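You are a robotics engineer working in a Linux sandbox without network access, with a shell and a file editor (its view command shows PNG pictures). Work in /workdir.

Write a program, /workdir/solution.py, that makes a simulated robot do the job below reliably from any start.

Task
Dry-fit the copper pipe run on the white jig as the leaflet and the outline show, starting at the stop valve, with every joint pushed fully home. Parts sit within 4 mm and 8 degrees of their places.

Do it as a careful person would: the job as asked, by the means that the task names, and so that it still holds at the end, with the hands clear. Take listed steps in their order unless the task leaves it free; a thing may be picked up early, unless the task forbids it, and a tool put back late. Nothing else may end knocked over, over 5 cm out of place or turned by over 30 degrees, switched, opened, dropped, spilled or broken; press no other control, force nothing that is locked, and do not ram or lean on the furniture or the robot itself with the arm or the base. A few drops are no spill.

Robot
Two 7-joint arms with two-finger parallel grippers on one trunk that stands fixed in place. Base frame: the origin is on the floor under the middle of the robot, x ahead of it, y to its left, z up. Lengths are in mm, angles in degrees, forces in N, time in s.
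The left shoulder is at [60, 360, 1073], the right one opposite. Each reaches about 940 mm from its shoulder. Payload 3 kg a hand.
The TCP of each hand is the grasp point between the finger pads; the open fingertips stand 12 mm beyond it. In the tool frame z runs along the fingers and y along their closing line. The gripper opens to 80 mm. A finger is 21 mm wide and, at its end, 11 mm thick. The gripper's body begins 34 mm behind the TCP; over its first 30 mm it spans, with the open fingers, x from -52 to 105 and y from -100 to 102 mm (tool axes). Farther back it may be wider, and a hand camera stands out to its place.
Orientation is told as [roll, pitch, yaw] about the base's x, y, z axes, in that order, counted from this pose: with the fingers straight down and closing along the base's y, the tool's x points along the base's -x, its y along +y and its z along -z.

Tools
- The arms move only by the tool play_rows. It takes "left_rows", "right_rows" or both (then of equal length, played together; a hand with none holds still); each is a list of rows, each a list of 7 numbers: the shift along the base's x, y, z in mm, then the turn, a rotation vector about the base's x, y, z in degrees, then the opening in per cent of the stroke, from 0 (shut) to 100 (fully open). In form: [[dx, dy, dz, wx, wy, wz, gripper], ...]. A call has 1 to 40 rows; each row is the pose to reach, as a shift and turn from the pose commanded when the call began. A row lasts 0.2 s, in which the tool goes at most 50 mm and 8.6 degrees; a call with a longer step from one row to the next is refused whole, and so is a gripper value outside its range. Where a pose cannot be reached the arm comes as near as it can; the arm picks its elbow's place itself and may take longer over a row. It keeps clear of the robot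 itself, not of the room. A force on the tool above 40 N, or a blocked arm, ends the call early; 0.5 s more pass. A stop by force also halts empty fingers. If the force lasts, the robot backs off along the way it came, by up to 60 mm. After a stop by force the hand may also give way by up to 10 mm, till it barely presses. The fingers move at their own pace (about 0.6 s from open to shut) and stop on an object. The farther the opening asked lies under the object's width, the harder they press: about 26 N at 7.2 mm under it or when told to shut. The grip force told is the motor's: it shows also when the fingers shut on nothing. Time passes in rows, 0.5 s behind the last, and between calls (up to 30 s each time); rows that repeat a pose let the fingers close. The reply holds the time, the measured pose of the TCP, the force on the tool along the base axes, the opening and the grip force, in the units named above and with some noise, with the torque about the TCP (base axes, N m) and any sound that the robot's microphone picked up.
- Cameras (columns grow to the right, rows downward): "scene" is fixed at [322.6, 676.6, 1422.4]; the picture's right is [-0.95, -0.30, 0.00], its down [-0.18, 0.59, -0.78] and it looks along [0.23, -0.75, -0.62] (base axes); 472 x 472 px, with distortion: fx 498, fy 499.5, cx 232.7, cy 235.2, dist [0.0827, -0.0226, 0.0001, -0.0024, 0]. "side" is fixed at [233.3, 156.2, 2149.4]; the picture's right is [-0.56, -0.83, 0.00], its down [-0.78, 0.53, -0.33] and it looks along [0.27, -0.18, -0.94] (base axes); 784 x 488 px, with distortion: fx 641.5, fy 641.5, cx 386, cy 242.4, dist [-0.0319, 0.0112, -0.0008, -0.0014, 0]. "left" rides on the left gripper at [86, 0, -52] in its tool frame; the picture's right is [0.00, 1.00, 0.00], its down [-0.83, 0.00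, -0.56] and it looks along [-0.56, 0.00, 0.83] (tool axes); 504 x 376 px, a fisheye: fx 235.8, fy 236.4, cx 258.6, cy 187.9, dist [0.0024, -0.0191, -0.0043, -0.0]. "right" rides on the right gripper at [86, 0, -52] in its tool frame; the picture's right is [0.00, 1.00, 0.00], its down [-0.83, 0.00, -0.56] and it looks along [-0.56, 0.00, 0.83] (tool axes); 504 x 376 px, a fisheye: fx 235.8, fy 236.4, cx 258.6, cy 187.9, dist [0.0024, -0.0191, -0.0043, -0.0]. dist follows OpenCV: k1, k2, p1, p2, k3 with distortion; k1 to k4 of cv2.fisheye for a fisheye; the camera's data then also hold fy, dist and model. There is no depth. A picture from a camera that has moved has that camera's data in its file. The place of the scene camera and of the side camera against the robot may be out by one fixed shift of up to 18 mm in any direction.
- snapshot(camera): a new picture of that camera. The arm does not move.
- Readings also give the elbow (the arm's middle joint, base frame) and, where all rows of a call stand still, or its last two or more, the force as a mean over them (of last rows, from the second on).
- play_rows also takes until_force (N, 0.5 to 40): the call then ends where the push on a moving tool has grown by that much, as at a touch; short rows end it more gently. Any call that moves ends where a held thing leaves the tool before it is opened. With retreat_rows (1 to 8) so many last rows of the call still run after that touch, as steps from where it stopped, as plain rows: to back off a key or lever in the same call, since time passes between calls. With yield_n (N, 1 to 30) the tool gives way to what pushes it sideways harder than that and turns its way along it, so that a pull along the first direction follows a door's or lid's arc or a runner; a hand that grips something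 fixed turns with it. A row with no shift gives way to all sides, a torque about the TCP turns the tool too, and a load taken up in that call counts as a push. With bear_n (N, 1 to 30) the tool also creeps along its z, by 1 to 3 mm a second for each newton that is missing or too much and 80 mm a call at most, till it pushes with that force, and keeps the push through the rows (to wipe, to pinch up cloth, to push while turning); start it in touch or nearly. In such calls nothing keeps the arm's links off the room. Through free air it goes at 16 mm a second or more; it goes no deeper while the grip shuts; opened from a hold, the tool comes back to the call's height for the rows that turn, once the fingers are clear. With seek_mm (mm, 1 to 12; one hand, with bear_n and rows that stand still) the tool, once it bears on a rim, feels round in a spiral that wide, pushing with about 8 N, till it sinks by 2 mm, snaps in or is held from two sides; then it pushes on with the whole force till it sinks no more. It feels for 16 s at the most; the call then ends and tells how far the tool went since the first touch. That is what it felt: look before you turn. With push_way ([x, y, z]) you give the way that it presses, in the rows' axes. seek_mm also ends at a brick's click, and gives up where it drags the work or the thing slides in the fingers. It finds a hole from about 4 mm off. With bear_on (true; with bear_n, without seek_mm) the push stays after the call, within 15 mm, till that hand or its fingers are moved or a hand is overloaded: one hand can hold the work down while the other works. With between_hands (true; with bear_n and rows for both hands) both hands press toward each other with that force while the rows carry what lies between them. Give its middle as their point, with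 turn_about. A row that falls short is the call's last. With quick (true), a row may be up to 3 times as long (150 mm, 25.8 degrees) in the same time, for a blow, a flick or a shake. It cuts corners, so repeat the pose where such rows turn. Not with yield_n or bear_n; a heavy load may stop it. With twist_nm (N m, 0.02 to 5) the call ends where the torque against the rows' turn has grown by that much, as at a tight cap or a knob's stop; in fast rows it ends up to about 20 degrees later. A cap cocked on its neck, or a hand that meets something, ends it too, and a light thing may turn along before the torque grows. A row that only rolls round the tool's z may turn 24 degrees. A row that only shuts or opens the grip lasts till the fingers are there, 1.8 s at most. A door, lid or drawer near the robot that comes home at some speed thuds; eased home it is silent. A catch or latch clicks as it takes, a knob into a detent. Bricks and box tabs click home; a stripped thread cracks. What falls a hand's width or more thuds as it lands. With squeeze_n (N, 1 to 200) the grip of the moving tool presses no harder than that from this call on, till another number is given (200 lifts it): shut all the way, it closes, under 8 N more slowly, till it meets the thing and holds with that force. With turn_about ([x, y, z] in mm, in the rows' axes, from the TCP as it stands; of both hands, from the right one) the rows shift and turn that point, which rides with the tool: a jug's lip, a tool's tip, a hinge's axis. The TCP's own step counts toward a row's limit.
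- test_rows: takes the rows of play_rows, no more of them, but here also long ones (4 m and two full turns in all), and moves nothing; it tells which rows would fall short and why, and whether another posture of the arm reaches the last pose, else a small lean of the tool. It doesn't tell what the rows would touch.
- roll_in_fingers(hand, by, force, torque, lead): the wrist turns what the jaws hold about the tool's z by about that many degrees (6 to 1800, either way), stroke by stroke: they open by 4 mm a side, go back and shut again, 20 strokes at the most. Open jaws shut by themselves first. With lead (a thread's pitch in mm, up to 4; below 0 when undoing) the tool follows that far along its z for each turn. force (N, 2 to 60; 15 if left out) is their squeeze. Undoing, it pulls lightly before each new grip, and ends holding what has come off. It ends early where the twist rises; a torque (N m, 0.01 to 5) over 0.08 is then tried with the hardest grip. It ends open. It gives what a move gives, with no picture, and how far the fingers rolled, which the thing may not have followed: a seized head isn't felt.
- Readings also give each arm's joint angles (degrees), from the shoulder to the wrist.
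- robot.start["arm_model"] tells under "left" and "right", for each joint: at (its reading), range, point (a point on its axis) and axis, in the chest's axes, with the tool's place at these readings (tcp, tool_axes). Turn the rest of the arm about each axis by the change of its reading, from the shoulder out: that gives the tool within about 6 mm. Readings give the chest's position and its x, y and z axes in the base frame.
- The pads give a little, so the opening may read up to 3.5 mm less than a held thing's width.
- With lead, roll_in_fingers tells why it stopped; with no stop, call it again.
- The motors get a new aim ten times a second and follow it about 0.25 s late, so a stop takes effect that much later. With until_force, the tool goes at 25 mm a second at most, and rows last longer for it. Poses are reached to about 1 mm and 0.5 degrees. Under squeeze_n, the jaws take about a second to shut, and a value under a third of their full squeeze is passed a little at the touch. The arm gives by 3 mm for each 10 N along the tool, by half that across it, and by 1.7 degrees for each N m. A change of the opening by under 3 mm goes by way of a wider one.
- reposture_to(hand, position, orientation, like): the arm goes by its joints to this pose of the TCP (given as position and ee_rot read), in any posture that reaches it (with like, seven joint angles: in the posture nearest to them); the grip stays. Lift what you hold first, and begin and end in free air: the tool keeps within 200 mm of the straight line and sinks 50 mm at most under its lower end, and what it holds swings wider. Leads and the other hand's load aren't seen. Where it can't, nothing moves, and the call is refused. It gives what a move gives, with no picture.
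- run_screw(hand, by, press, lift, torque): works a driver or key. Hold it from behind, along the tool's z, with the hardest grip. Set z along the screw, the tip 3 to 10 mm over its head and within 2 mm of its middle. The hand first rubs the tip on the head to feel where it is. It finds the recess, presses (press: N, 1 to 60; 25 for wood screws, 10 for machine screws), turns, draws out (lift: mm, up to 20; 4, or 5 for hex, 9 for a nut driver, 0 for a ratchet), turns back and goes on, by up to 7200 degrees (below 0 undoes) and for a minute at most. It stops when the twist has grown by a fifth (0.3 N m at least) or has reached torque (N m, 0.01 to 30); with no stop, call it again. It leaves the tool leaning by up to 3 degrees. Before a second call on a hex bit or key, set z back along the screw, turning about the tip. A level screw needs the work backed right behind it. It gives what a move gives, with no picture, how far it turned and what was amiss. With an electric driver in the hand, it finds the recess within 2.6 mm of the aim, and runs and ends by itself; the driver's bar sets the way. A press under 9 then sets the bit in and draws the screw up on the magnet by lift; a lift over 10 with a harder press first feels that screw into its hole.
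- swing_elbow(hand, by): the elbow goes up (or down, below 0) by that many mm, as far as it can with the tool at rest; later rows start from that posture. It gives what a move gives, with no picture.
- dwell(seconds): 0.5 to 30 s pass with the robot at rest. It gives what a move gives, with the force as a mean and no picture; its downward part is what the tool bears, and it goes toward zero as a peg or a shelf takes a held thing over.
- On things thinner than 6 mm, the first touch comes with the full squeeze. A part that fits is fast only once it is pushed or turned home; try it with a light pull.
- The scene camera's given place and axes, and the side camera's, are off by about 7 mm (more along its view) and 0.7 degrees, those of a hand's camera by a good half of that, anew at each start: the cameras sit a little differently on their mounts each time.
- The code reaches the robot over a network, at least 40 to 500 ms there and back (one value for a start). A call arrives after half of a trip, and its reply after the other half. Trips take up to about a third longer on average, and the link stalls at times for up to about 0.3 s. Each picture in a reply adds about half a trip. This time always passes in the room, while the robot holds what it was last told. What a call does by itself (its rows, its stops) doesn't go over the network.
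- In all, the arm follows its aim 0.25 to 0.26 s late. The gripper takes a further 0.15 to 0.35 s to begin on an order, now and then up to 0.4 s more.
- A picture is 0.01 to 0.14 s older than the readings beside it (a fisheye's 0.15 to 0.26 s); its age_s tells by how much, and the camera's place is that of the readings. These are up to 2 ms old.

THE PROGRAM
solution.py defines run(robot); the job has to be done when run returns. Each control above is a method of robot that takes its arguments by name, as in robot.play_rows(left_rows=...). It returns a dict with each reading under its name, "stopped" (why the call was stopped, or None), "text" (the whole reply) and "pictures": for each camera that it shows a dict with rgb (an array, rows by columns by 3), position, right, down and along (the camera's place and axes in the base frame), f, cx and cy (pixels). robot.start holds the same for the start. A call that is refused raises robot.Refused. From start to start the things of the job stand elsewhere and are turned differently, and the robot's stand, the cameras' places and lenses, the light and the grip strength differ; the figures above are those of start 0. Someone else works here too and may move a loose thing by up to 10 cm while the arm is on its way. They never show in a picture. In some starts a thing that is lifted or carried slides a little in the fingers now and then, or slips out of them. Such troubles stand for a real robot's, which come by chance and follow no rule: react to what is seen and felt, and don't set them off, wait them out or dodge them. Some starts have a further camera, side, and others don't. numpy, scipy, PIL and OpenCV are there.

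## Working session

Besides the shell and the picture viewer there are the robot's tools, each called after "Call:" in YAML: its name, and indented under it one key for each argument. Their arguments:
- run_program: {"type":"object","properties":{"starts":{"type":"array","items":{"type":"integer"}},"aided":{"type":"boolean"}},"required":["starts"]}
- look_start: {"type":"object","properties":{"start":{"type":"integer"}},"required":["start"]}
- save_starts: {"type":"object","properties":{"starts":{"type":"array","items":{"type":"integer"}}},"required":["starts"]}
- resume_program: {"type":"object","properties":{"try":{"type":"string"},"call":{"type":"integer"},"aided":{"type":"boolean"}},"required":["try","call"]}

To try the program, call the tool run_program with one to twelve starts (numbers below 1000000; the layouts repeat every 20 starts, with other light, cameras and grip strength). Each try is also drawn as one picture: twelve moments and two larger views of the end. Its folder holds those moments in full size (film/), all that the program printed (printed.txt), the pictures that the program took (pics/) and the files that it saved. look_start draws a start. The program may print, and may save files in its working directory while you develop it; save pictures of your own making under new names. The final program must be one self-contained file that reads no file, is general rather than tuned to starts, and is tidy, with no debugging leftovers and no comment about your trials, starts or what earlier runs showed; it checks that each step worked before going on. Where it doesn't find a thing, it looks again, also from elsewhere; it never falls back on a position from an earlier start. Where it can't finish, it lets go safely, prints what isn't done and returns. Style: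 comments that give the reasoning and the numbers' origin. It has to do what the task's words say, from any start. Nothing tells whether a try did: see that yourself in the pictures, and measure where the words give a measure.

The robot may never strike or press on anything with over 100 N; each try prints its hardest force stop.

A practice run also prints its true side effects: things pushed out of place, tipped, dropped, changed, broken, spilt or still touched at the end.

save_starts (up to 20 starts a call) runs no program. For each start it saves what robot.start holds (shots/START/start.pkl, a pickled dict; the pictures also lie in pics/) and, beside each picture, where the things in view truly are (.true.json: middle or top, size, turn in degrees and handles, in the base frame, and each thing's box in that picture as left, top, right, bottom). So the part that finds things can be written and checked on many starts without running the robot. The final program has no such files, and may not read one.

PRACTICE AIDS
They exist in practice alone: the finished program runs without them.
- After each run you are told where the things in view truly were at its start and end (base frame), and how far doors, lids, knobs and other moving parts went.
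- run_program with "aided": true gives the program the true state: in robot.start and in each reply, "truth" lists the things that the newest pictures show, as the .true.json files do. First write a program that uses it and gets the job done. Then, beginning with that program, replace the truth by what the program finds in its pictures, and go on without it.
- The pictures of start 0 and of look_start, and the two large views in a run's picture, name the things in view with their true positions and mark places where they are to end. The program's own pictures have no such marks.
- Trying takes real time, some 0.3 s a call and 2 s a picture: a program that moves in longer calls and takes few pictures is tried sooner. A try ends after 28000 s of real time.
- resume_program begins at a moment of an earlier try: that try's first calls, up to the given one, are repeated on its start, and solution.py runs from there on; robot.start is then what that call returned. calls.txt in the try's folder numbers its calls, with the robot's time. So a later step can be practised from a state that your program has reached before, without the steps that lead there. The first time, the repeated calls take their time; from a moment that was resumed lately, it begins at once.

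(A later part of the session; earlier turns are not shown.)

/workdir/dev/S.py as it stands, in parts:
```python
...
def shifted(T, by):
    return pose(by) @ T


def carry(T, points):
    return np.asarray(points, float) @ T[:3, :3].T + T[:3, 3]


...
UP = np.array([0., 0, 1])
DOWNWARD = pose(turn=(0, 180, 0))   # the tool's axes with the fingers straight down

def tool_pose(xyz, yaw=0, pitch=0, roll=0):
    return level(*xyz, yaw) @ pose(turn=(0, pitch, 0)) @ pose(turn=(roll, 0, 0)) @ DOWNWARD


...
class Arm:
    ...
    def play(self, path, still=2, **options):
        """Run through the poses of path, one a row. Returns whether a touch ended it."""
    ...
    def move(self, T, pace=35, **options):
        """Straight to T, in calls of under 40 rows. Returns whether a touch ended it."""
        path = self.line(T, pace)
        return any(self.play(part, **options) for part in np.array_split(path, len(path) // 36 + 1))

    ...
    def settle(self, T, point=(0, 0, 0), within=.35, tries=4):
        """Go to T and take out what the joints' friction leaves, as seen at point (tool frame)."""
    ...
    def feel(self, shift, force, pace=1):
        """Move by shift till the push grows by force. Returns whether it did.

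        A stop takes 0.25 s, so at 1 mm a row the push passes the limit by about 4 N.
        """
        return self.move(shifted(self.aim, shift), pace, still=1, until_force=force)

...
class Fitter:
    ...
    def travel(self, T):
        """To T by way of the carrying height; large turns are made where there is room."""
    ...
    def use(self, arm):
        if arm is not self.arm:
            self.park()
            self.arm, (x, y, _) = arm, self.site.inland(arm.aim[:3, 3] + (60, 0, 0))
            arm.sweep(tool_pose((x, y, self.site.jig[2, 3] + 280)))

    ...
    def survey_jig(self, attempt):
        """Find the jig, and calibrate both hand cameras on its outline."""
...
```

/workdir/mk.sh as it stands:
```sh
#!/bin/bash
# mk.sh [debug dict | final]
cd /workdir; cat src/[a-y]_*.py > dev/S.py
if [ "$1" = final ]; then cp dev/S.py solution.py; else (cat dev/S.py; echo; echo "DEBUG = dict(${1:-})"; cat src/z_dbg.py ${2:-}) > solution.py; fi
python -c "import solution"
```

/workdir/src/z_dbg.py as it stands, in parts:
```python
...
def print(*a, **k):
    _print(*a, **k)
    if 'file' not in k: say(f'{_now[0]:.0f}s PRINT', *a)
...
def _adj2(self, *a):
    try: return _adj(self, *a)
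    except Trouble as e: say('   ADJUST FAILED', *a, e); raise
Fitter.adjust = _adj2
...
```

```bash
cd /workdir && for k in 6 1 5 2; do echo == $k; awk '/insert \[[0-9]+\] 16/{f=1} f{print}' runs/029_start$k/trace.txt | grep -v "grip\|elbow " | sed -E 's/ # [0-9]+//; s/\[[0-9]+\] //; s/seen ([0-9]+) [0-9.]+ gap ([-0-9.]+) \[([-0-9.]+) ([-0-9.]+) [-0-9.]+ [-0-9.]+ [-0-9.]+ ([-0-9.]+)\] true \[([-0-9.]+) ([-0-9.]+).*/\1:g\2(\3,\4|\6,\7)/; s/(left|right) \[.*//; s/ADJUST FAILED/FAIL/; s/the fingers //; s/the (short|medium) pipe//' | tr -s ' \n' ' ' | sed 's/ 3:g/\n3:g/g'; echo; done
```

```text
== 6
2817s insert 16 16:g-1.03(3.3,-1.8|3.1,-1.4) FAIL 6 0 shut to 32 mm on 2876s adjust 4 0
3:g-0.35(0.2,0.3|0.5,0.5) 5:g-0.34(-0.8,0.3|0.2,0.1) 7:g-0.39(2.3,0.3|2.8,0.5) 9:g-0.94(-0.2,0.2|0.4,0.4) 11:g-0.74(-1.4,-1.6|0.1,-1.0) 13:g-0.65(-1.7,-1.5|-0.3,-0.9) 15:g-0.02(1.5,-1.2|2.6,-1.4) 16:g-1.79(2.9,-1.9|3.1,-1.4) 2958s adjust 6 0 2992s adjust 14 0
3:g-0.30(0.2,0.3|0.5,0.5) 5:g0.03(-0.6,-0.2|0.2,0.1) 7:g0.44(1.2,-0.6|1.8,-0.5) 9:g-0.92(-0.0,-0.0|0.4,0.4) 11:g-0.55(-1.1,-1.4|0.1,-1.0) 13:g-0.45(-1.7,-1.6|-0.3,-0.9) 15:g0.94(-0.6,-0.4|1.6,-0.4) 16:g-1.51(1.3,-0.5|2.1,-0.4) 3102s adjust 16 2.14
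3:g-0.09(0.2,0.1|0.5,0.5) 5:g9.50(-0.4,-9.5|0.2,0.1) 7:g-7.60(1.9,-0.2|2.8,0.5) 9:g-0.45(0.4,-0.1|0.4,0.4) 11:g-0.94(-0.7,-2.3|0.1,-1.0) 13:g-0.42(-1.0,-2.3|-0.3,-0.9) 15:g0.40(1.3,-1.0|2.6,-0.4) 16:g-0.35(2.6,-2.0|3.1,-0.4) 3190s adjust 10 0 FAIL 14 0 met something beside 3242s adjust 7 10.70
3:g0.44(1.1,-0.4|0.5,0.5) 5:g-1.39(2.3,0.3|1.2,1.1) 7:g-0.20(1.7,0.2|1.8,1.5) 9:g-0.47(1.0,-0.1|0.4,0.4) 11:g-0.03(1.8,-0.8|1.1,-0.0) 13:g-0.13(-0.3,-1.2|-0.3,0.1) 15:g0.41(1.3,0.1|1.6,0.6) 16:g-1.92(3.1,0.8|1.1,0.6) 3320s adjust 4 0
3:g-0.20(1.4,0.2|0.5,0.5) 5:g-1.07(1.4,0.5|0.2,1.1) 7:g-0.63(2.6,0.7|1.8,1.5) 9:g-0.47(1.2,0.0|0.4,0.4) 11:g0.07(1.4,-1.0|1.1,-0.0) 13:g-0.64(-0.2,-1.0|-0.3,0.1) 15:g1.22(1.1,0.3|1.6,0.6) 16:g-0.24(2.9,1.4|1.1,0.6) 3401s adjust 6 0 3433s adjust 16 2.42
3:g0.08(0.3,-0.1|0.5,0.5) 5:g-0.91(1.1,0.3|0.2,1.1) 7:g-0.10(3.6,0.3|2.8,0.5) 9:g-0.68(1.1,-0.5|0.4,0.4) 11:g0.81(1.7,-1.1|1.1,-0.0) 13:g-0.31(0.1,-1.1|-0.3,0.1) 15:g1.25(2.4,-1.1|2.6,-0.4) 16:g-1.28(4.4,-2.0|3.1,-1.4) 3510s adjust 6 0 3547s adjust 14 0 3580s adjust 11 2.01 3617s adjust 16 2.45
3:g0.33(0.1,-0.3|0.5,0.5) 5:g-1.09(0.8,0.0|0.2,1.1) 7:g-0.26(3.6,0.2|2.8,0.5) 9:g-1.01(1.6,-0.3|0.4,0.4) 11:g1.09(1.7,-1.2|1.1,-1.0) 13:g1.37(0.6,-0.7|-0.3,0.1) 15:g0.35(2.3,-1.0|2.6,-0.4) 16:g-0.54(3.9,-1.9|3.1,-1.4) 3668s finish [77] 16:g-0.68(3.9,-1.9|3.1,-1.4) 3699s adjust 6 0 FAIL 4 0 met something beside
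3:g-0.45(1.3,0.5|0.5,0.5) 5:g-1.15(0.1,1.0|0.2,1.1) 7:g-0.17(1.5,0.4|1.8,0.5) 9:g-0.68(1.0,-0.1|0.4,0.4) 11:g0.74(1.2,-1.3|1.1,-1.0) 13:g0.86(0.3,-0.2|-0.3,0.1) 15:g0.60(0.8,-0.5|1.6,-0.4) 16:g-0.53(2.6,-1.0|2.1,-0.4) 3795s adjust 13 2.06
3:g-0.03(1.2,0.0|0.5,0.5) 5:g-0.97(0.7,0.4|0.2,1.1) 7:g-0.20(2.3,0.0|1.8,0.5) 9:g-0.75(1.4,-0.3|0.4,0.4) 11:g0.63(1.3,-2.2|1.1,-1.0) 13:g0.42(-0.5,-0.9|-0.3,0.1) 15:g0.96(1.2,-1.0|1.6,-0.4) 16:g-2.07(3.0,-1.4|2.1,-0.4) 3875s adjust 6 0 FAIL 10 0 met something beside 3930s adjust 16 2.16
3:g-0.21(0.3,0.2|0.5,0.5) 5:g-0.93(-0.0,0.8|0.2,1.1) 7:g-0.87(2.7,0.8|2.8,0.5) 9:g-0.41(0.3,0.3|0.4,0.4) 11:g0.62(0.5,-2.3|1.1,-1.0) 13:g0.04(-0.7,-1.4|-0.3,0.1) 15:g1.23(1.8,-1.0|2.6,-0.4) 16:g-0.80(3.2,-1.8|3.1,-0.4) 4022s adjust 6 0 4056s adjust 10 0 4087s adjust 14 0 4116s adjust 16 2.43
3:g-0.09(-0.1,0.1|0.5,0.5) 5:g-0.27(0.7,0.4|0.2,0.1) 7:g-0.63(2.2,0.3|2.8,0.5) 9:g-0.38(0.4,-0.0|0.4,0.4) 11:g-0.57(-0.1,-2.2|1.1,-1.0) 13:g-0.00(-1.0,-1.4|-0.3,0.1) 15:g0.30(2.0,-0.8|2.6,-0.4) 16:g-0.58(3.2,-1.8|3.1,-0.4) 4208s adjust 6 0 4241s adjust 10 0 4276s adjust 14 0
3:g-0.23(0.5,0.2|0.5,0.5) 5:g-0.35(0.2,0.1|0.2,0.1) 7:g-0.86(0.7,0.6|0.8,0.5) 9:g-0.38(0.2,0.3|0.4,0.4) 11:g-0.42(-0.4,-1.9|1.1,-1.0) 13:g-0.43(-1.0,-1.4|-0.3,0.1) 15:g-0.01(0.2,-0.8|0.6,-0.4) 16:g-0.82(1.3,-1.6|1.1,-0.4) 4368s adjust 10 0
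3:g-0.02(1.1,0.0|0.5,0.5) 5:g-0.14(1.0,-0.7|0.2,0.1) 7:g4.00(-1.8,-4.5|0.8,0.5) 9:g-0.40(0.7,-0.1|0.4,0.4) 11:g0.51(1.2,-1.7|1.1,-1.0) 13:g0.71(-0.2,-1.1|-0.3,0.1) 15:g-0.37(0.7,-0.7|0.6,-0.4) 16:g-2.02(2.8,-1.4|1.1,-0.4) 4449s adjust 7 5.20
3:g0.10(1.6,-0.1|0.5,0.5) 5:g-0.87(1.8,0.2|0.2,1.1) 7:g-0.28(2.2,0.4|1.8,1.5) 9:g-0.78(1.2,-0.4|0.4,0.4) 11:g-0.37(1.1,-1.6|1.1,-1.0) 13:g0.50(-0.1,-1.1|-0.3,0.1) 15:g1.35(0.4,-0.9|0.6,-0.4) 16:g-1.58(2.5,-1.7|1.1,-0.4) 4501s finish [78] 4523s PRINT The run is fitted and checked. 
== 1
2516s insert 16 16:g-1.28(3.5,-2.2|2.4,-0.6) 2548s adjust 6 0 FAIL 4 0 met something beside
3:g0.08(0.2,-0.1|0.1,0.2) 5:g-1.20(0.3,0.5|-0.4,0.8) 7:g-0.82(0.7,0.5|0.1,0.2) 9:g-1.63(1.1,-0.8|0.9,0.2) 11:g-0.96(-0.9,-2.4|0.5,-1.4) 13:g-1.25(0.3,-2.1|0.2,-1.3) 15:g-0.80(-0.1,-1.3|-0.1,-0.6) 16:g-1.50(1.4,-2.3|1.4,-0.6) FAIL 10 0 met something beside FAIL 14 0 met something beside
3:g0.81(0.6,-0.8|0.1,0.2) 5:g-1.21(0.4,0.0|-0.4,0.8) 7:g-0.44(1.3,0.1|0.1,0.2) 9:g-1.48(1.3,-0.7|0.9,0.2) 11:g-0.27(-0.3,-2.7|0.5,-1.4) 13:g-1.08(0.1,-2.3|0.2,-1.3) 15:g-0.39(-0.4,-1.3|-0.1,-0.6) 16:g-1.70(1.4,-2.0|1.4,-0.6) 2735s adjust 10 0 FAIL 14 0 shut to 32 mm on 2798s adjust 7 2.01
3:g0.83(0.5,-0.8|0.1,0.2) 5:g-1.21(0.7,0.4|-0.4,0.8) 7:g-0.81(1.1,0.4|1.1,1.2) 9:g-1.48(1.2,-1.2|0.9,0.2) 11:g-1.13(-0.4,-2.9|0.5,-0.4) 13:g-1.17(0.3,-2.3|0.2,-1.3) 15:g0.57(-1.1,-1.1|-0.1,-0.6) 16:g-1.76(1.4,-2.0|0.4,0.4) 2881s adjust 10 0 2908s adjust 14 0 2944s adjust 7 2.03
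3:g0.72(0.6,-0.7|0.1,0.2) 5:g-1.05(0.6,0.2|0.6,0.8) 7:g-1.06(1.7,0.7|1.1,1.2) 9:g-1.75(1.5,-0.4|0.9,0.2) 11:g-0.40(0.2,-2.3|0.5,-0.4) 13:g-1.11(0.2,-2.1|0.2,-0.3) 15:g0.50(-0.5,-1.0|-0.1,0.4) 16:g-1.89(1.3,-1.6|0.4,0.4) 3025s adjust 10 0
3:g0.56(0.9,-0.6|0.1,0.2) 5:g-0.67(1.3,0.3|0.6,0.8) 7:g-0.71(1.9,-0.0|1.1,0.2) 9:g-0.93(1.4,-0.6|-0.1,0.2) 11:g-1.26(0.0,-2.0|0.5,-0.4) 13:g-0.56(0.4,-2.2|0.2,-0.3) 15:g0.62(-0.9,-0.9|-0.1,0.4) 16:g-1.30(1.2,0.1|0.4,0.4) 3120s adjust 6 0 3151s adjust 10 0
3:g0.38(1.0,-0.4|0.1,0.2) 5:g-0.64(1.3,0.2|0.6,0.8) 7:g-0.38(1.1,0.1|0.1,0.2) 9:g-1.01(1.3,-0.5|-0.1,0.2) 11:g-1.30(-0.1,-1.9|0.5,-0.4) 13:g0.02(0.7,-1.7|0.2,-0.3) 15:g0.67(0.2,-0.5|-0.1,0.4) 16:g-2.02(1.7,-1.0|0.4,0.4) FAIL 10 0 shut to 32 mm on
3:g0.29(1.1,-0.3|0.1,0.2) 5:g-0.61(1.1,0.2|0.6,0.8) 7:g-0.25(1.1,-0.1|0.1,0.2) 9:g-1.05(1.4,-0.5|-0.1,0.2) 11:g-1.28(-0.1,-2.2|0.5,-0.4) 13:g-0.32(0.0,-2.0|0.2,-0.3) 15:g-0.49(-0.7,-1.1|-0.1,0.4) 16:g-1.94(1.1,0.4|0.4,0.4) 3309s finish [72] 3328s PRINT The run is fitted and checked. 
== 5
2610s insert 16 16:g-0.72(4.3,-1.0|2.5,-0.3) 2644s adjust 6 0 2672s adjust 4 0
3:g-0.29(1.7,0.3|0.1,-0.4) 5:g-1.56(0.5,1.3|-0.3,0.2) 7:g0.22(1.5,0.2|0.2,-0.5) 9:g-0.97(1.7,0.8|-0.0,0.5) 11:g-1.09(-0.3,-2.9|-0.4,-2.0) 13:g0.73(1.2,-1.2|0.3,-0.9) 15:g0.24(0.8,-0.6|0.0,-1.2) 16:g-1.19(2.9,-1.5|1.5,-1.3) 2763s adjust 10 0
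3:g-0.20(0.8,0.2|0.1,-0.4) 5:g-0.69(0.3,1.2|-0.3,0.2) 7:g0.28(1.5,0.1|0.2,-0.5) 9:g-0.59(0.9,0.6|-0.0,0.5) 11:g-0.73(-0.4,-1.0|0.6,-1.0) 13:g3.73(1.1,3.5|0.3,3.1) 15:g0.70(0.1,0.1|0.0,-1.2) 16:g-0.37(2.1,-0.5|0.5,-1.3) 2862s adjust 13 4.93
3:g-0.14(1.3,0.1|0.1,-0.4) 5:g-1.13(0.5,1.0|-0.3,0.2) 7:g0.45(1.8,0.3|0.2,-0.5) 9:g-0.92(1.4,0.7|-0.0,0.5) 11:g-0.64(0.2,-2.8|0.6,-2.0) 13:g0.32(1.4,-1.4|0.3,-0.9) 15:g0.13(0.6,-0.6|0.0,-1.2) 16:g-1.04(2.7,-1.7|0.5,-1.3) 2953s adjust 6 0 FAIL 10 0 shut to 32 mm on
3:g-0.46(0.8,0.5|0.1,-0.4) 5:g-0.14(0.6,0.6|-0.3,0.2) 7:g0.37(1.2,0.3|0.2,-0.5) 9:g-0.25(0.7,1.1|-0.0,0.5) 11:g-0.42(0.0,-1.8|0.6,-2.0) 13:g0.60(0.8,-0.7|0.3,-0.9) 15:g1.15(-0.1,0.2|0.0,-1.2) 16:g-0.75(1.9,-0.3|0.5,-1.3) 3079s adjust 10 0 3116s adjust 16 2.35
3:g-0.42(0.9,0.4|0.1,-0.4) 5:g-0.52(0.3,0.8|-0.3,0.2) 7:g-0.54(2.5,1.2|1.2,0.5) 9:g-0.54(0.9,0.7|-0.0,0.5) 11:g-0.71(-0.3,-0.5|0.6,-1.0) 13:g0.67(1.1,0.7|0.3,0.1) 15:g0.41(1.6,0.9|2.0,-0.2) 16:g-0.87(3.3,-0.2|1.5,-0.3) 3210s adjust 6 0
3:g-0.14(1.7,0.1|0.1,-0.4) 5:g-1.05(-0.3,0.7|-0.3,0.2) 7:g-0.04(0.5,0.3|-0.8,-0.5) 9:g-0.89(1.4,0.5|-0.0,0.5) 11:g2.38(2.9,1.9|0.6,-1.0) 13:g-0.11(1.5,0.4|0.3,0.1) 15:g0.55(-0.3,-0.2|-1.0,-0.2) 16:g-0.84(1.6,-1.2|-0.5,-1.3) 3304s adjust 10 0 3343s adjust 11 3.58
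3:g-0.01(1.4,0.0|0.1,-0.4) 5:g-0.91(-1.1,0.4|-2.3,0.2) 7:g0.36(0.7,0.1|0.2,-0.5) 9:g-0.72(1.5,0.4|-0.0,0.5) 11:g-0.70(-1.4,-1.3|-1.4,-1.0) 13:g1.38(1.6,0.7|1.3,1.1) 15:g0.26(0.3,-0.2|-1.0,-0.2) 16:g-0.54(1.5,-1.4|-0.5,-1.3) 3405s finish [79] 3429s PRINT The run is fitted and checked. 
== 2
2885s insert 16 16:g-0.90(2.4,-1.1|2.0,-0.7) 2925s adjust 6 0 2951s adjust 4 0
3:g-1.34(0.2,1.3|0.5,0.2) 5:g-1.96(-0.2,1.7|0.1,0.8) 7:g0.33(-1.3,1.0|-0.4,1.1) 9:g-1.07(0.3,1.6|0.3,1.1) 11:g-1.32(-1.3,-0.5|-0.0,-0.4) 13:g-0.47(-0.5,0.1|-0.4,-0.2) 15:g0.57(-1.8,-0.8|-0.5,-0.7) 16:g0.45(-0.9,-1.0|-1.0,-1.7) 3013s finish [12] 3032s PRINT The run is fitted and checked. 
```

```bash
cd /workdir && cat > dev/x2.py <<'E'

def _run(self):
    self.survey_jig(0); site = self.site; arm = self.arms[1]; self.use(arm); arm.opening = 0
    for yaw, tip, pitch in ((0, 4.5, 0), (0, 9, 0), (0, 12, 0), (90, 4.5, 0), (90, 12, 0), (-90, 4.5, 0), (0, 4.5, 20)):
      out = []
      for sign in (1, -1):
        T = site.jig @ tool_pose((-64, -225.2 - sign * (16 + 17), tip + 12 + 2 * (pitch > 0)), yaw, pitch)
        self.travel(shifted(T, 20 * UP)); arm.settle(T); rest = arm.force
        hit = arm.feel(site.jig[:3, 1] * sign * 9, 3, pace=.4); arm.play([arm.aim], still=4)
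        p = carry(inv(site.jig), arm.tool[:3, 3]); f = abs((arm.force - rest)[1])
        out.append(abs(p[1] + 225.2) - 16); print(yaw, tip, pitch, sign, hit, 'half', round(out[-1], 2), 'force', round(f, 1), 'z', round(p[2] - 12, 1), 'w', arm.width)
        arm.move(T)
      print('   mean', round(np.mean(out), 2))
Fitter.run = _run
E
./mk.sh "" dev/x2.py
```

```text
(no output)
```

Call:
run_program:
  starts: [5]
  aided: true

```text
start 5: the program ran to its end; ended at 565 s after 270 calls; force stops 0; side effects: none; picture: runs/030_start5/film.png
truly, at the start (base frame, mm): medium copper pipe middle [653.0, -311.0, 765.0], turned -87.0 degrees; beaded copper tee middle [535.0, -200.0, 769.0], turned -87.0 degrees; medium copper pipe middle [644.0, -161.0, 765.0], turned -87.0 degrees; beaded copper tee middle [453.0, -205.0, 769.0], turned -87.0 degrees; short copper pipe middle [662.0, -461.0, 765.0], turned -87.0 degrees; beaded copper elbow middle [541.0, -299.0, 769.0], turned -87.0 degrees; long copper pipe middle [659.0, -411.0, 765.0], turned -87.0 degrees; copper stop end middle [545.0, -384.0, 769.0], turned -87.0 degrees; short copper pipe middle [647.0, -211.0, 765.0], turned -87.0 degrees; beaded copper elbow middle [458.0, -304.0, 769.0], turned -87.0 degrees; long copper pipe middle [650.0, -261.0, 765.0], turned -87.0 degrees; copper stop end middle [549.0, -450.0, 769.0], turned -87.0 degrees; short copper pipe middle [656.0, -361.0, 765.0], turned -87.0 degrees; brass tap adaptor middle [471.0, -388.0, 768.0], turned -87.0 degrees; thread cap middle [468.0, -454.0, 767.0], turned -87.0 degrees; pipe run leaflet middle [850.0, -43.0, 873.0], turned -87.0 degrees
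truly, at the end (base frame, mm): medium copper pipe middle [653.0, -311.0, 765.0], turned -87.0 degrees; beaded copper tee middle [535.0, -200.0, 769.0], turned -87.0 degrees; medium copper pipe middle [644.0, -161.0, 765.0], turned -87.0 degrees; beaded copper tee middle [453.0, -205.0, 769.0], turned -87.0 degrees; short copper pipe middle [662.0, -461.0, 765.0], turned -87.0 degrees; beaded copper elbow middle [541.0, -299.0, 769.0], turned -87.0 degrees; long copper pipe middle [659.0, -411.0, 765.0], turned -87.0 degrees; copper stop end middle [545.0, -384.0, 769.0], turned -87.0 degrees; short copper pipe middle [647.0, -211.0, 765.0], turned -87.0 degrees; beaded copper elbow middle [458.0, -304.0, 769.0], turned -87.0 degrees; long copper pipe middle [650.0, -261.0, 765.0], turned -87.0 degrees; copper stop end middle [549.0, -450.0, 769.0], turned -87.0 degrees; short copper pipe middle [656.0, -361.0, 765.0], turned -87.0 degrees; brass tap adaptor middle [471.0, -388.0, 768.0], turned -87.0 degrees; thread cap middle [468.0, -454.0, 767.0], turned -87.0 degrees; copper kit board middle [565.0, -316.0, 750.0], turned -87.0 degrees
0 4.5 0 1 True half 10.59 force 0.4 z 5.8 w 0.0
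0 4.5 0 -1 True half 10.21 force 0.4 z 4.3 w 0.0
   mean 10.4
0 9 0 1 True half 10.69 force 0.0 z 8.8 w 0.0
0 9 0 -1 True half 10.11 force 0.0 z 9.1 w 0.0
   mean 10.4
0 12 0 1 True half 10.69 force 0.2 z 13.3 w 0.0
0 12 0 -1 True half 10.31 force 0.2 z 11.9 w 0.0
   mean 10.5
90 4.5 0 1 True half 10.89 force 0.1 z 4.4 w 0.0
90 4.5 0 -1 True half 10.21 force 1.3 z 4.3 w 0.0
   mean 10.55
90 12 0 1 True half 10.79 force 0.3 z 12.2 w 0.0
90 12 0 -1 True half 10.21 force 1.6 z 11.9 w 0.0
   mean 10.5
-90 4.5 0 1 True half 10.59 force 0.2 z 4.7 w 0.0
-90 4.5 0 -1 True half 10.11 force 0.4 z 4.0 w 0.0
   mean 10.35
0 4.5 20 1 True half 10.69 force 0.2 z 6.4 w 0.0
0 4.5 20 -1 True half 10.11 force 0.1 z 6.1 w 0.0
   mean 10.4
```

```bash
cd /workdir && ls && wc -l src/* && cat mk.sh && cat src/a_head.py src/b_parts.py
```

```text
dev
ed.py
mk.sh
pics
pr.sh
runs
shots
solution.py
src
src_bak1
src_bak2
src_bak3
src_bak4
start0
trace.txt
truth_tab.py
v
   110 src/a_head.py
   132 src/b_parts.py
   301 src/c_see.py
   181 src/d_jig.py
   235 src/e_arm.py
   203 src/f_site.py
    63 src/g_plan.py
   785 src/h_job.py
    97 src/z_dbg.py
  2107 total
#!/bin/bash
# mk.sh [debug dict | final]
cd /workdir; cat src/[a-y]_*.py > dev/S.py
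if [ "$1" = final ]; then cp dev/S.py solution.py; else (cat dev/S.py; echo; echo "DEBUG = dict(${1:-})"; cat src/z_dbg.py ${2:-}) > solution.py; fi
python -c "import solution"
"""Dry-fit the copper pipe run on the white jig, joint by joint from the stop valve.

Units are mm, degrees and N. A pose is a 4 x 4 matrix, in the base frame unless
said otherwise.
"""
import itertools
from collections import Counter, namedtuple
from contextlib import suppress

import cv2
import numpy as np
from numpy.linalg import inv, norm
from scipy.optimize import least_squares
from scipy.spatial import cKDTree
from scipy.spatial.transform import Rotation


class Trouble(Exception):
    """A step went wrong in a way that a fresh look and another try may cure."""


class Lost(Exception):
    """Something that the job needs is nowhere to be seen."""


# ------------------------------------------------------------------ geometry

def pose(xyz=(0, 0, 0), turn=(0, 0, 0)):
    """Pose from a position and a rotation vector."""
    T = np.eye(4)
    T[:3, :3] = cv2.Rodrigues(np.radians(np.array(turn, float)))[0]
    T[:3, 3] = xyz
    return T


def level(x, y, z, yaw=0):
    return pose((x, y, z), (0, 0, yaw))


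def levelled(T):
    return level(*T[:3, 3], heading(T[:3, 0]))


def on_end(T):
    return abs(T[2, 0]) > .9


def shifted(T, by):
    return pose(by) @ T


def carry(T, points):
    return np.asarray(points, float) @ T[:3, :3].T + T[:3, 3]


def turn_between(A, B):
    """Rotation vector that takes the axes of A to those of B."""
    return Rotation.from_matrix(B[:3, :3] @ A[:3, :3].T).as_rotvec(degrees=True)


def heading(v):
    return np.degrees(np.arctan2(v[1], v[0]))


def wrap(angle):
    return (angle + 180) % 360 - 180


def unit(v):
    return v / (norm(v, axis=-1, keepdims=True) + 1e-12)


def box(low, high):
    return np.array(list(itertools.product(*zip(low, high))), float)


def lathe(profile, sides=36):
    """Vertices of a solid turned about x, from (x, radius) pairs."""
    a = np.arange(sides) * 2 * np.pi / sides
    return np.vstack([np.c_[np.full(sides, x), r * np.cos(a), r * np.sin(a)] for x, r in profile])


def skin(piece):
    """Points about 4 mm apart on the lines that join the first and last ring of a piece."""
    first, last = piece[piece[:, 0] == piece[0, 0]], piece[piece[:, 0] == piece[-1, 0]]
    count = int(abs(last[0, 0] - first[0, 0]) / 4) + 2
    return np.linspace(first, last, count).reshape(-1, 3)


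def cheapest(options):
    """The option whose first item, its cost, is least; None if there is none."""
    return min((o for o in options if o[0] is not None), key=lambda o: o[0], default=None)


def plus(*costs):
    return None if None in costs else sum(costs)


UP = np.array([0., 0, 1])
DOWNWARD = pose(turn=(0, 180, 0))   # the tool's axes with the fingers straight down


def tool_pose(xyz, yaw=0, pitch=0, roll=0):
    return level(*xyz, yaw) @ pose(turn=(0, pitch, 0)) @ pose(turn=(roll, 0, 0)) @ DOWNWARD


def tool_yaw(T):
    return wrap(heading(T[:3, 1]) - 90)


# ------------------------------------------------------------------ the parts and the jig
# All sizes here were measured in close pictures of the kit and of the printed outline.

AXIS = 14.5         # the run's axis over the jig: the fittings rest on their 29 mm beads
DEPTH = 19.7        # a pipe goes this far into a socket
QUARTER = level(0, 0, 0, 90)


def socket(mouth, radius=12.5):
    """The bead and the sleeve of a socket that opens toward +x at x = mouth."""
    bead = [(0, 12.5), (.6, 13.1), (2, 14), (3.2, 14.4), (4.2, 14.5), (5.2, 14.35), (6.4, 13.7),
            (7.7, radius)]
    return [lathe([(mouth - d, r) for d, r in bead]),
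            lathe([(mouth - 7.7, radius), (mouth - 20, radius)])]


def bend():
    """The knee of an elbow, in slices, between sockets along +x and +y."""
    ring = lathe([(0, 12)]) - (0, 13, 0)
    rings = [carry(level(13, 13, 0, -a), ring) for a in np.linspace(0, 90, 7)]
    return [np.vstack(pair) for pair in zip(rings, rings[1:])]


# A way to grip a part: the point between the pads (part frame), the heading of the
# closing line, the width there, and how much less it is liked than the best one.
# A grip that covers the joint's end can only serve to move the part. One whose pads touch at
# a few points only has to be square to the part, and deep.
Grip = namedtuple("Grip", "x y across width cost covers square", defaults=(0, False, False))


class Kind:
    """One sort of part: convex pieces in its own frame, which lies level when z is up.

    nose is the distance from the origin to the end that meets the joint. Lying by itself,
    the part has its origin rest over the ground, and its nose dips by dip degrees.
    """

    def __init__(self, name, colour, pieces, nose, rest, grips, depth=DEPTH, dip=0):
        self.name, self.colour, self.pieces, self.grips = name, colour, pieces, grips
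        self.nose, self.rest, self.depth, self.dip = nose, rest, depth, dip
        self.is_pipe = name.endswith("pipe")
        self.is_round = name not in ("tee", "elbow")
        self.is_small = self.is_round and not self.is_pipe
        cloud = np.vstack([skin(p) for p in pieces] if self.is_pipe else pieces)
        self.cloud = cloud[np.unique(np.round(cloud / 2.5), axis=0, return_index=True)[1]]
        self.middle = (cloud.min(0) + cloud.max(0)) / 2


def pipe(name, length):
    # Held 9 mm from its free end, the fingers pass behind the saddle all the way home.
    half = length / 2
    grips = [Grip(s * (half - 9), 0, 90, 22, 1) for s in (1, -1)]
    if length > 110:    # only a long pipe leaves room between the saddle and the socket
        grips += [Grip(s * 27, 0, 90, 22) for s in (1, -1)]
    if length < 78:     # only a short one fits between the fingers end to end
        grips.append(Grip(0, 0, 0, length, 3, True))
    return Kind(name + " pipe", "copper", [lathe([(-half, 11), (half, 11)])], half, 11, grips)


def turned(pieces, yaw):
    return [carry(level(0, 0, 0, yaw), p) for p in pieces]


SHORT, MEDIUM, LONG = pipe("short", 76), pipe("medium", 96), pipe("long", 116)
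TEE = Kind("tee", "copper",
           socket(33) + turned(socket(33), 90) + turned(socket(33), 180)
           + [lathe([(-13, 12), (13, 12)])] + turned([lathe([(0, 12), (13, 12)])], 90),
           33, AXIS, [Grip(0, 29, 0, 29), Grip(29, 0, 90, 29, 1), Grip(-29, 0, 90, 29, 1)])
# An elbow is held by a bead, from a mouth to its back, or from its knee to both beads.
ELBOW = Kind("elbow", "copper", socket(33) + turned(socket(33), 90) + bend(), 33, AXIS,
             [Grip(0, 29, 0, 29), Grip(29, 0, 90, 29), Grip(11.5, 0, 0, 44, 1.5, square=True),
              Grip(0, 11.5, 90, 44, 1.5, square=True), Grip(9.3, 9.3, 45, 37, 2, square=True)])
STOP_END = Kind("stop end", "copper",
                socket(12.5) + [lathe([(-7.5, 12.5), (-10, 12.2), (-11.7, 11), (-12.5, 9)])],
                12.5, AXIS, [Grip(-2, 0, 90, 27.5), Grip(0, 0, 0, 25, 3, True)], dip=3)
ADAPTOR = Kind("adaptor", "brass",
               socket(21.5, 13) + [lathe([(0, 15.5), (-7.5, 15.5)], 6),
                                   lathe([(-7.5, 10.4), (-21.5, 10.4)])],
               21.5, 13.7, [Grip(-19.5, 0, 90, 21), Grip(0, 0, 0, 43, 3, True)], dip=-3)
CAP = Kind("thread cap", "red", [lathe([(9, 13), (-8, 13), (-9, 12)])],
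           9, 13, [Grip(-2.5, 0, 90, 26), Grip(0, 0, 0, 18, 3, True)], depth=14)


def lookalikes(kind):
    """The kinds that one of this kind may really be, each with its pose in this one's frame."""
    if kind.is_pipe:
        return [(other, pose((end * (other.nose - kind.nose), 0, 0)))
                for other in (SHORT, MEDIUM, LONG) for end in (1, -1) if other is not kind]
    return [(TEE, level(0, 0, 0, yaw)) for yaw in (0, -90) if kind is ELBOW]


# The jig frame has its origin on the jig's top under the first tee, y toward the valve.
# The leaflet's steps: the part, its place (x, y, yaw), the heading in which it is pushed
# home, and the step whose part it joins (step 1 is the valve, which is fixed to the jig).
Step = namedtuple("Step", "kind x y yaw push joins")
STEPS = {
    2: Step(MEDIUM, 0, 61.3, 90, 90, 1),
    3: Step(TEE, 0, 0, 90, 90, 2),
    4: Step(MEDIUM, 0, -61.3, 90, 90, 3),
    5: Step(TEE, 0, -122.6, -90, 90, 4),
    6: Step(SHORT, 0, -173.9, 90, 90, 5),
    7: Step(ELBOW, 0, -225.2, 90, 90, 6),
    8: Step(LONG, -71.3, 0, 0, 0, 3),
    9: Step(STOP_END, -122.1, 0, 0, 0, 8),
    10: Step(SHORT, 51.3, -122.6, 180, 180, 5),
    11: Step(ELBOW, 102.6, -122.6, 90, 180, 10),
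    12: Step(LONG, 102.6, -51.3, -90, -90, 11),
    13: Step(STOP_END, 102.6, -.5, -90, -90, 12),
    14: Step(SHORT, -51.3, -225.2, 0, 0, 7),
    15: Step(ADAPTOR, -91.1, -225.2, 0, 0, 14),
    16: Step(CAP, -107.6, -225.2, 0, 0, 15),
}
SADDLES = [(0, 39, 90), (0, -84, 90), (0, -187, 90), (-104, 0, 0), (64, -122.6, 0),
           (102.6, -19, 90), (-64, -225.2, 0)]      # x, y and the heading of the pipe in it
PLATE = ((-167, -264), (136, 186))
VALVE = [box((-17, 90, 0), (17, 180, 32)), box((-22, 122, 0), (22, 168, 72))]  # body, wheel
TABLE_TO_JIG = 12   # the jig's thickness
TABLE_TO_KIT = 14   # the kit board's


def upstream(number):
    """The steps that lead from that one back to the valve, nearest first."""
    joins = STEPS[number].joins
    return [joins, *upstream(joins)] if joins in STEPS else []


def line_end(number):
    """The last step of the straight line that the step's part is pushed along."""
    onward = [n for n, step in STEPS.items() if (step.joins, step.push) == (number, STEPS[number].push)]
    return line_end(onward[0]) if onward else number
```

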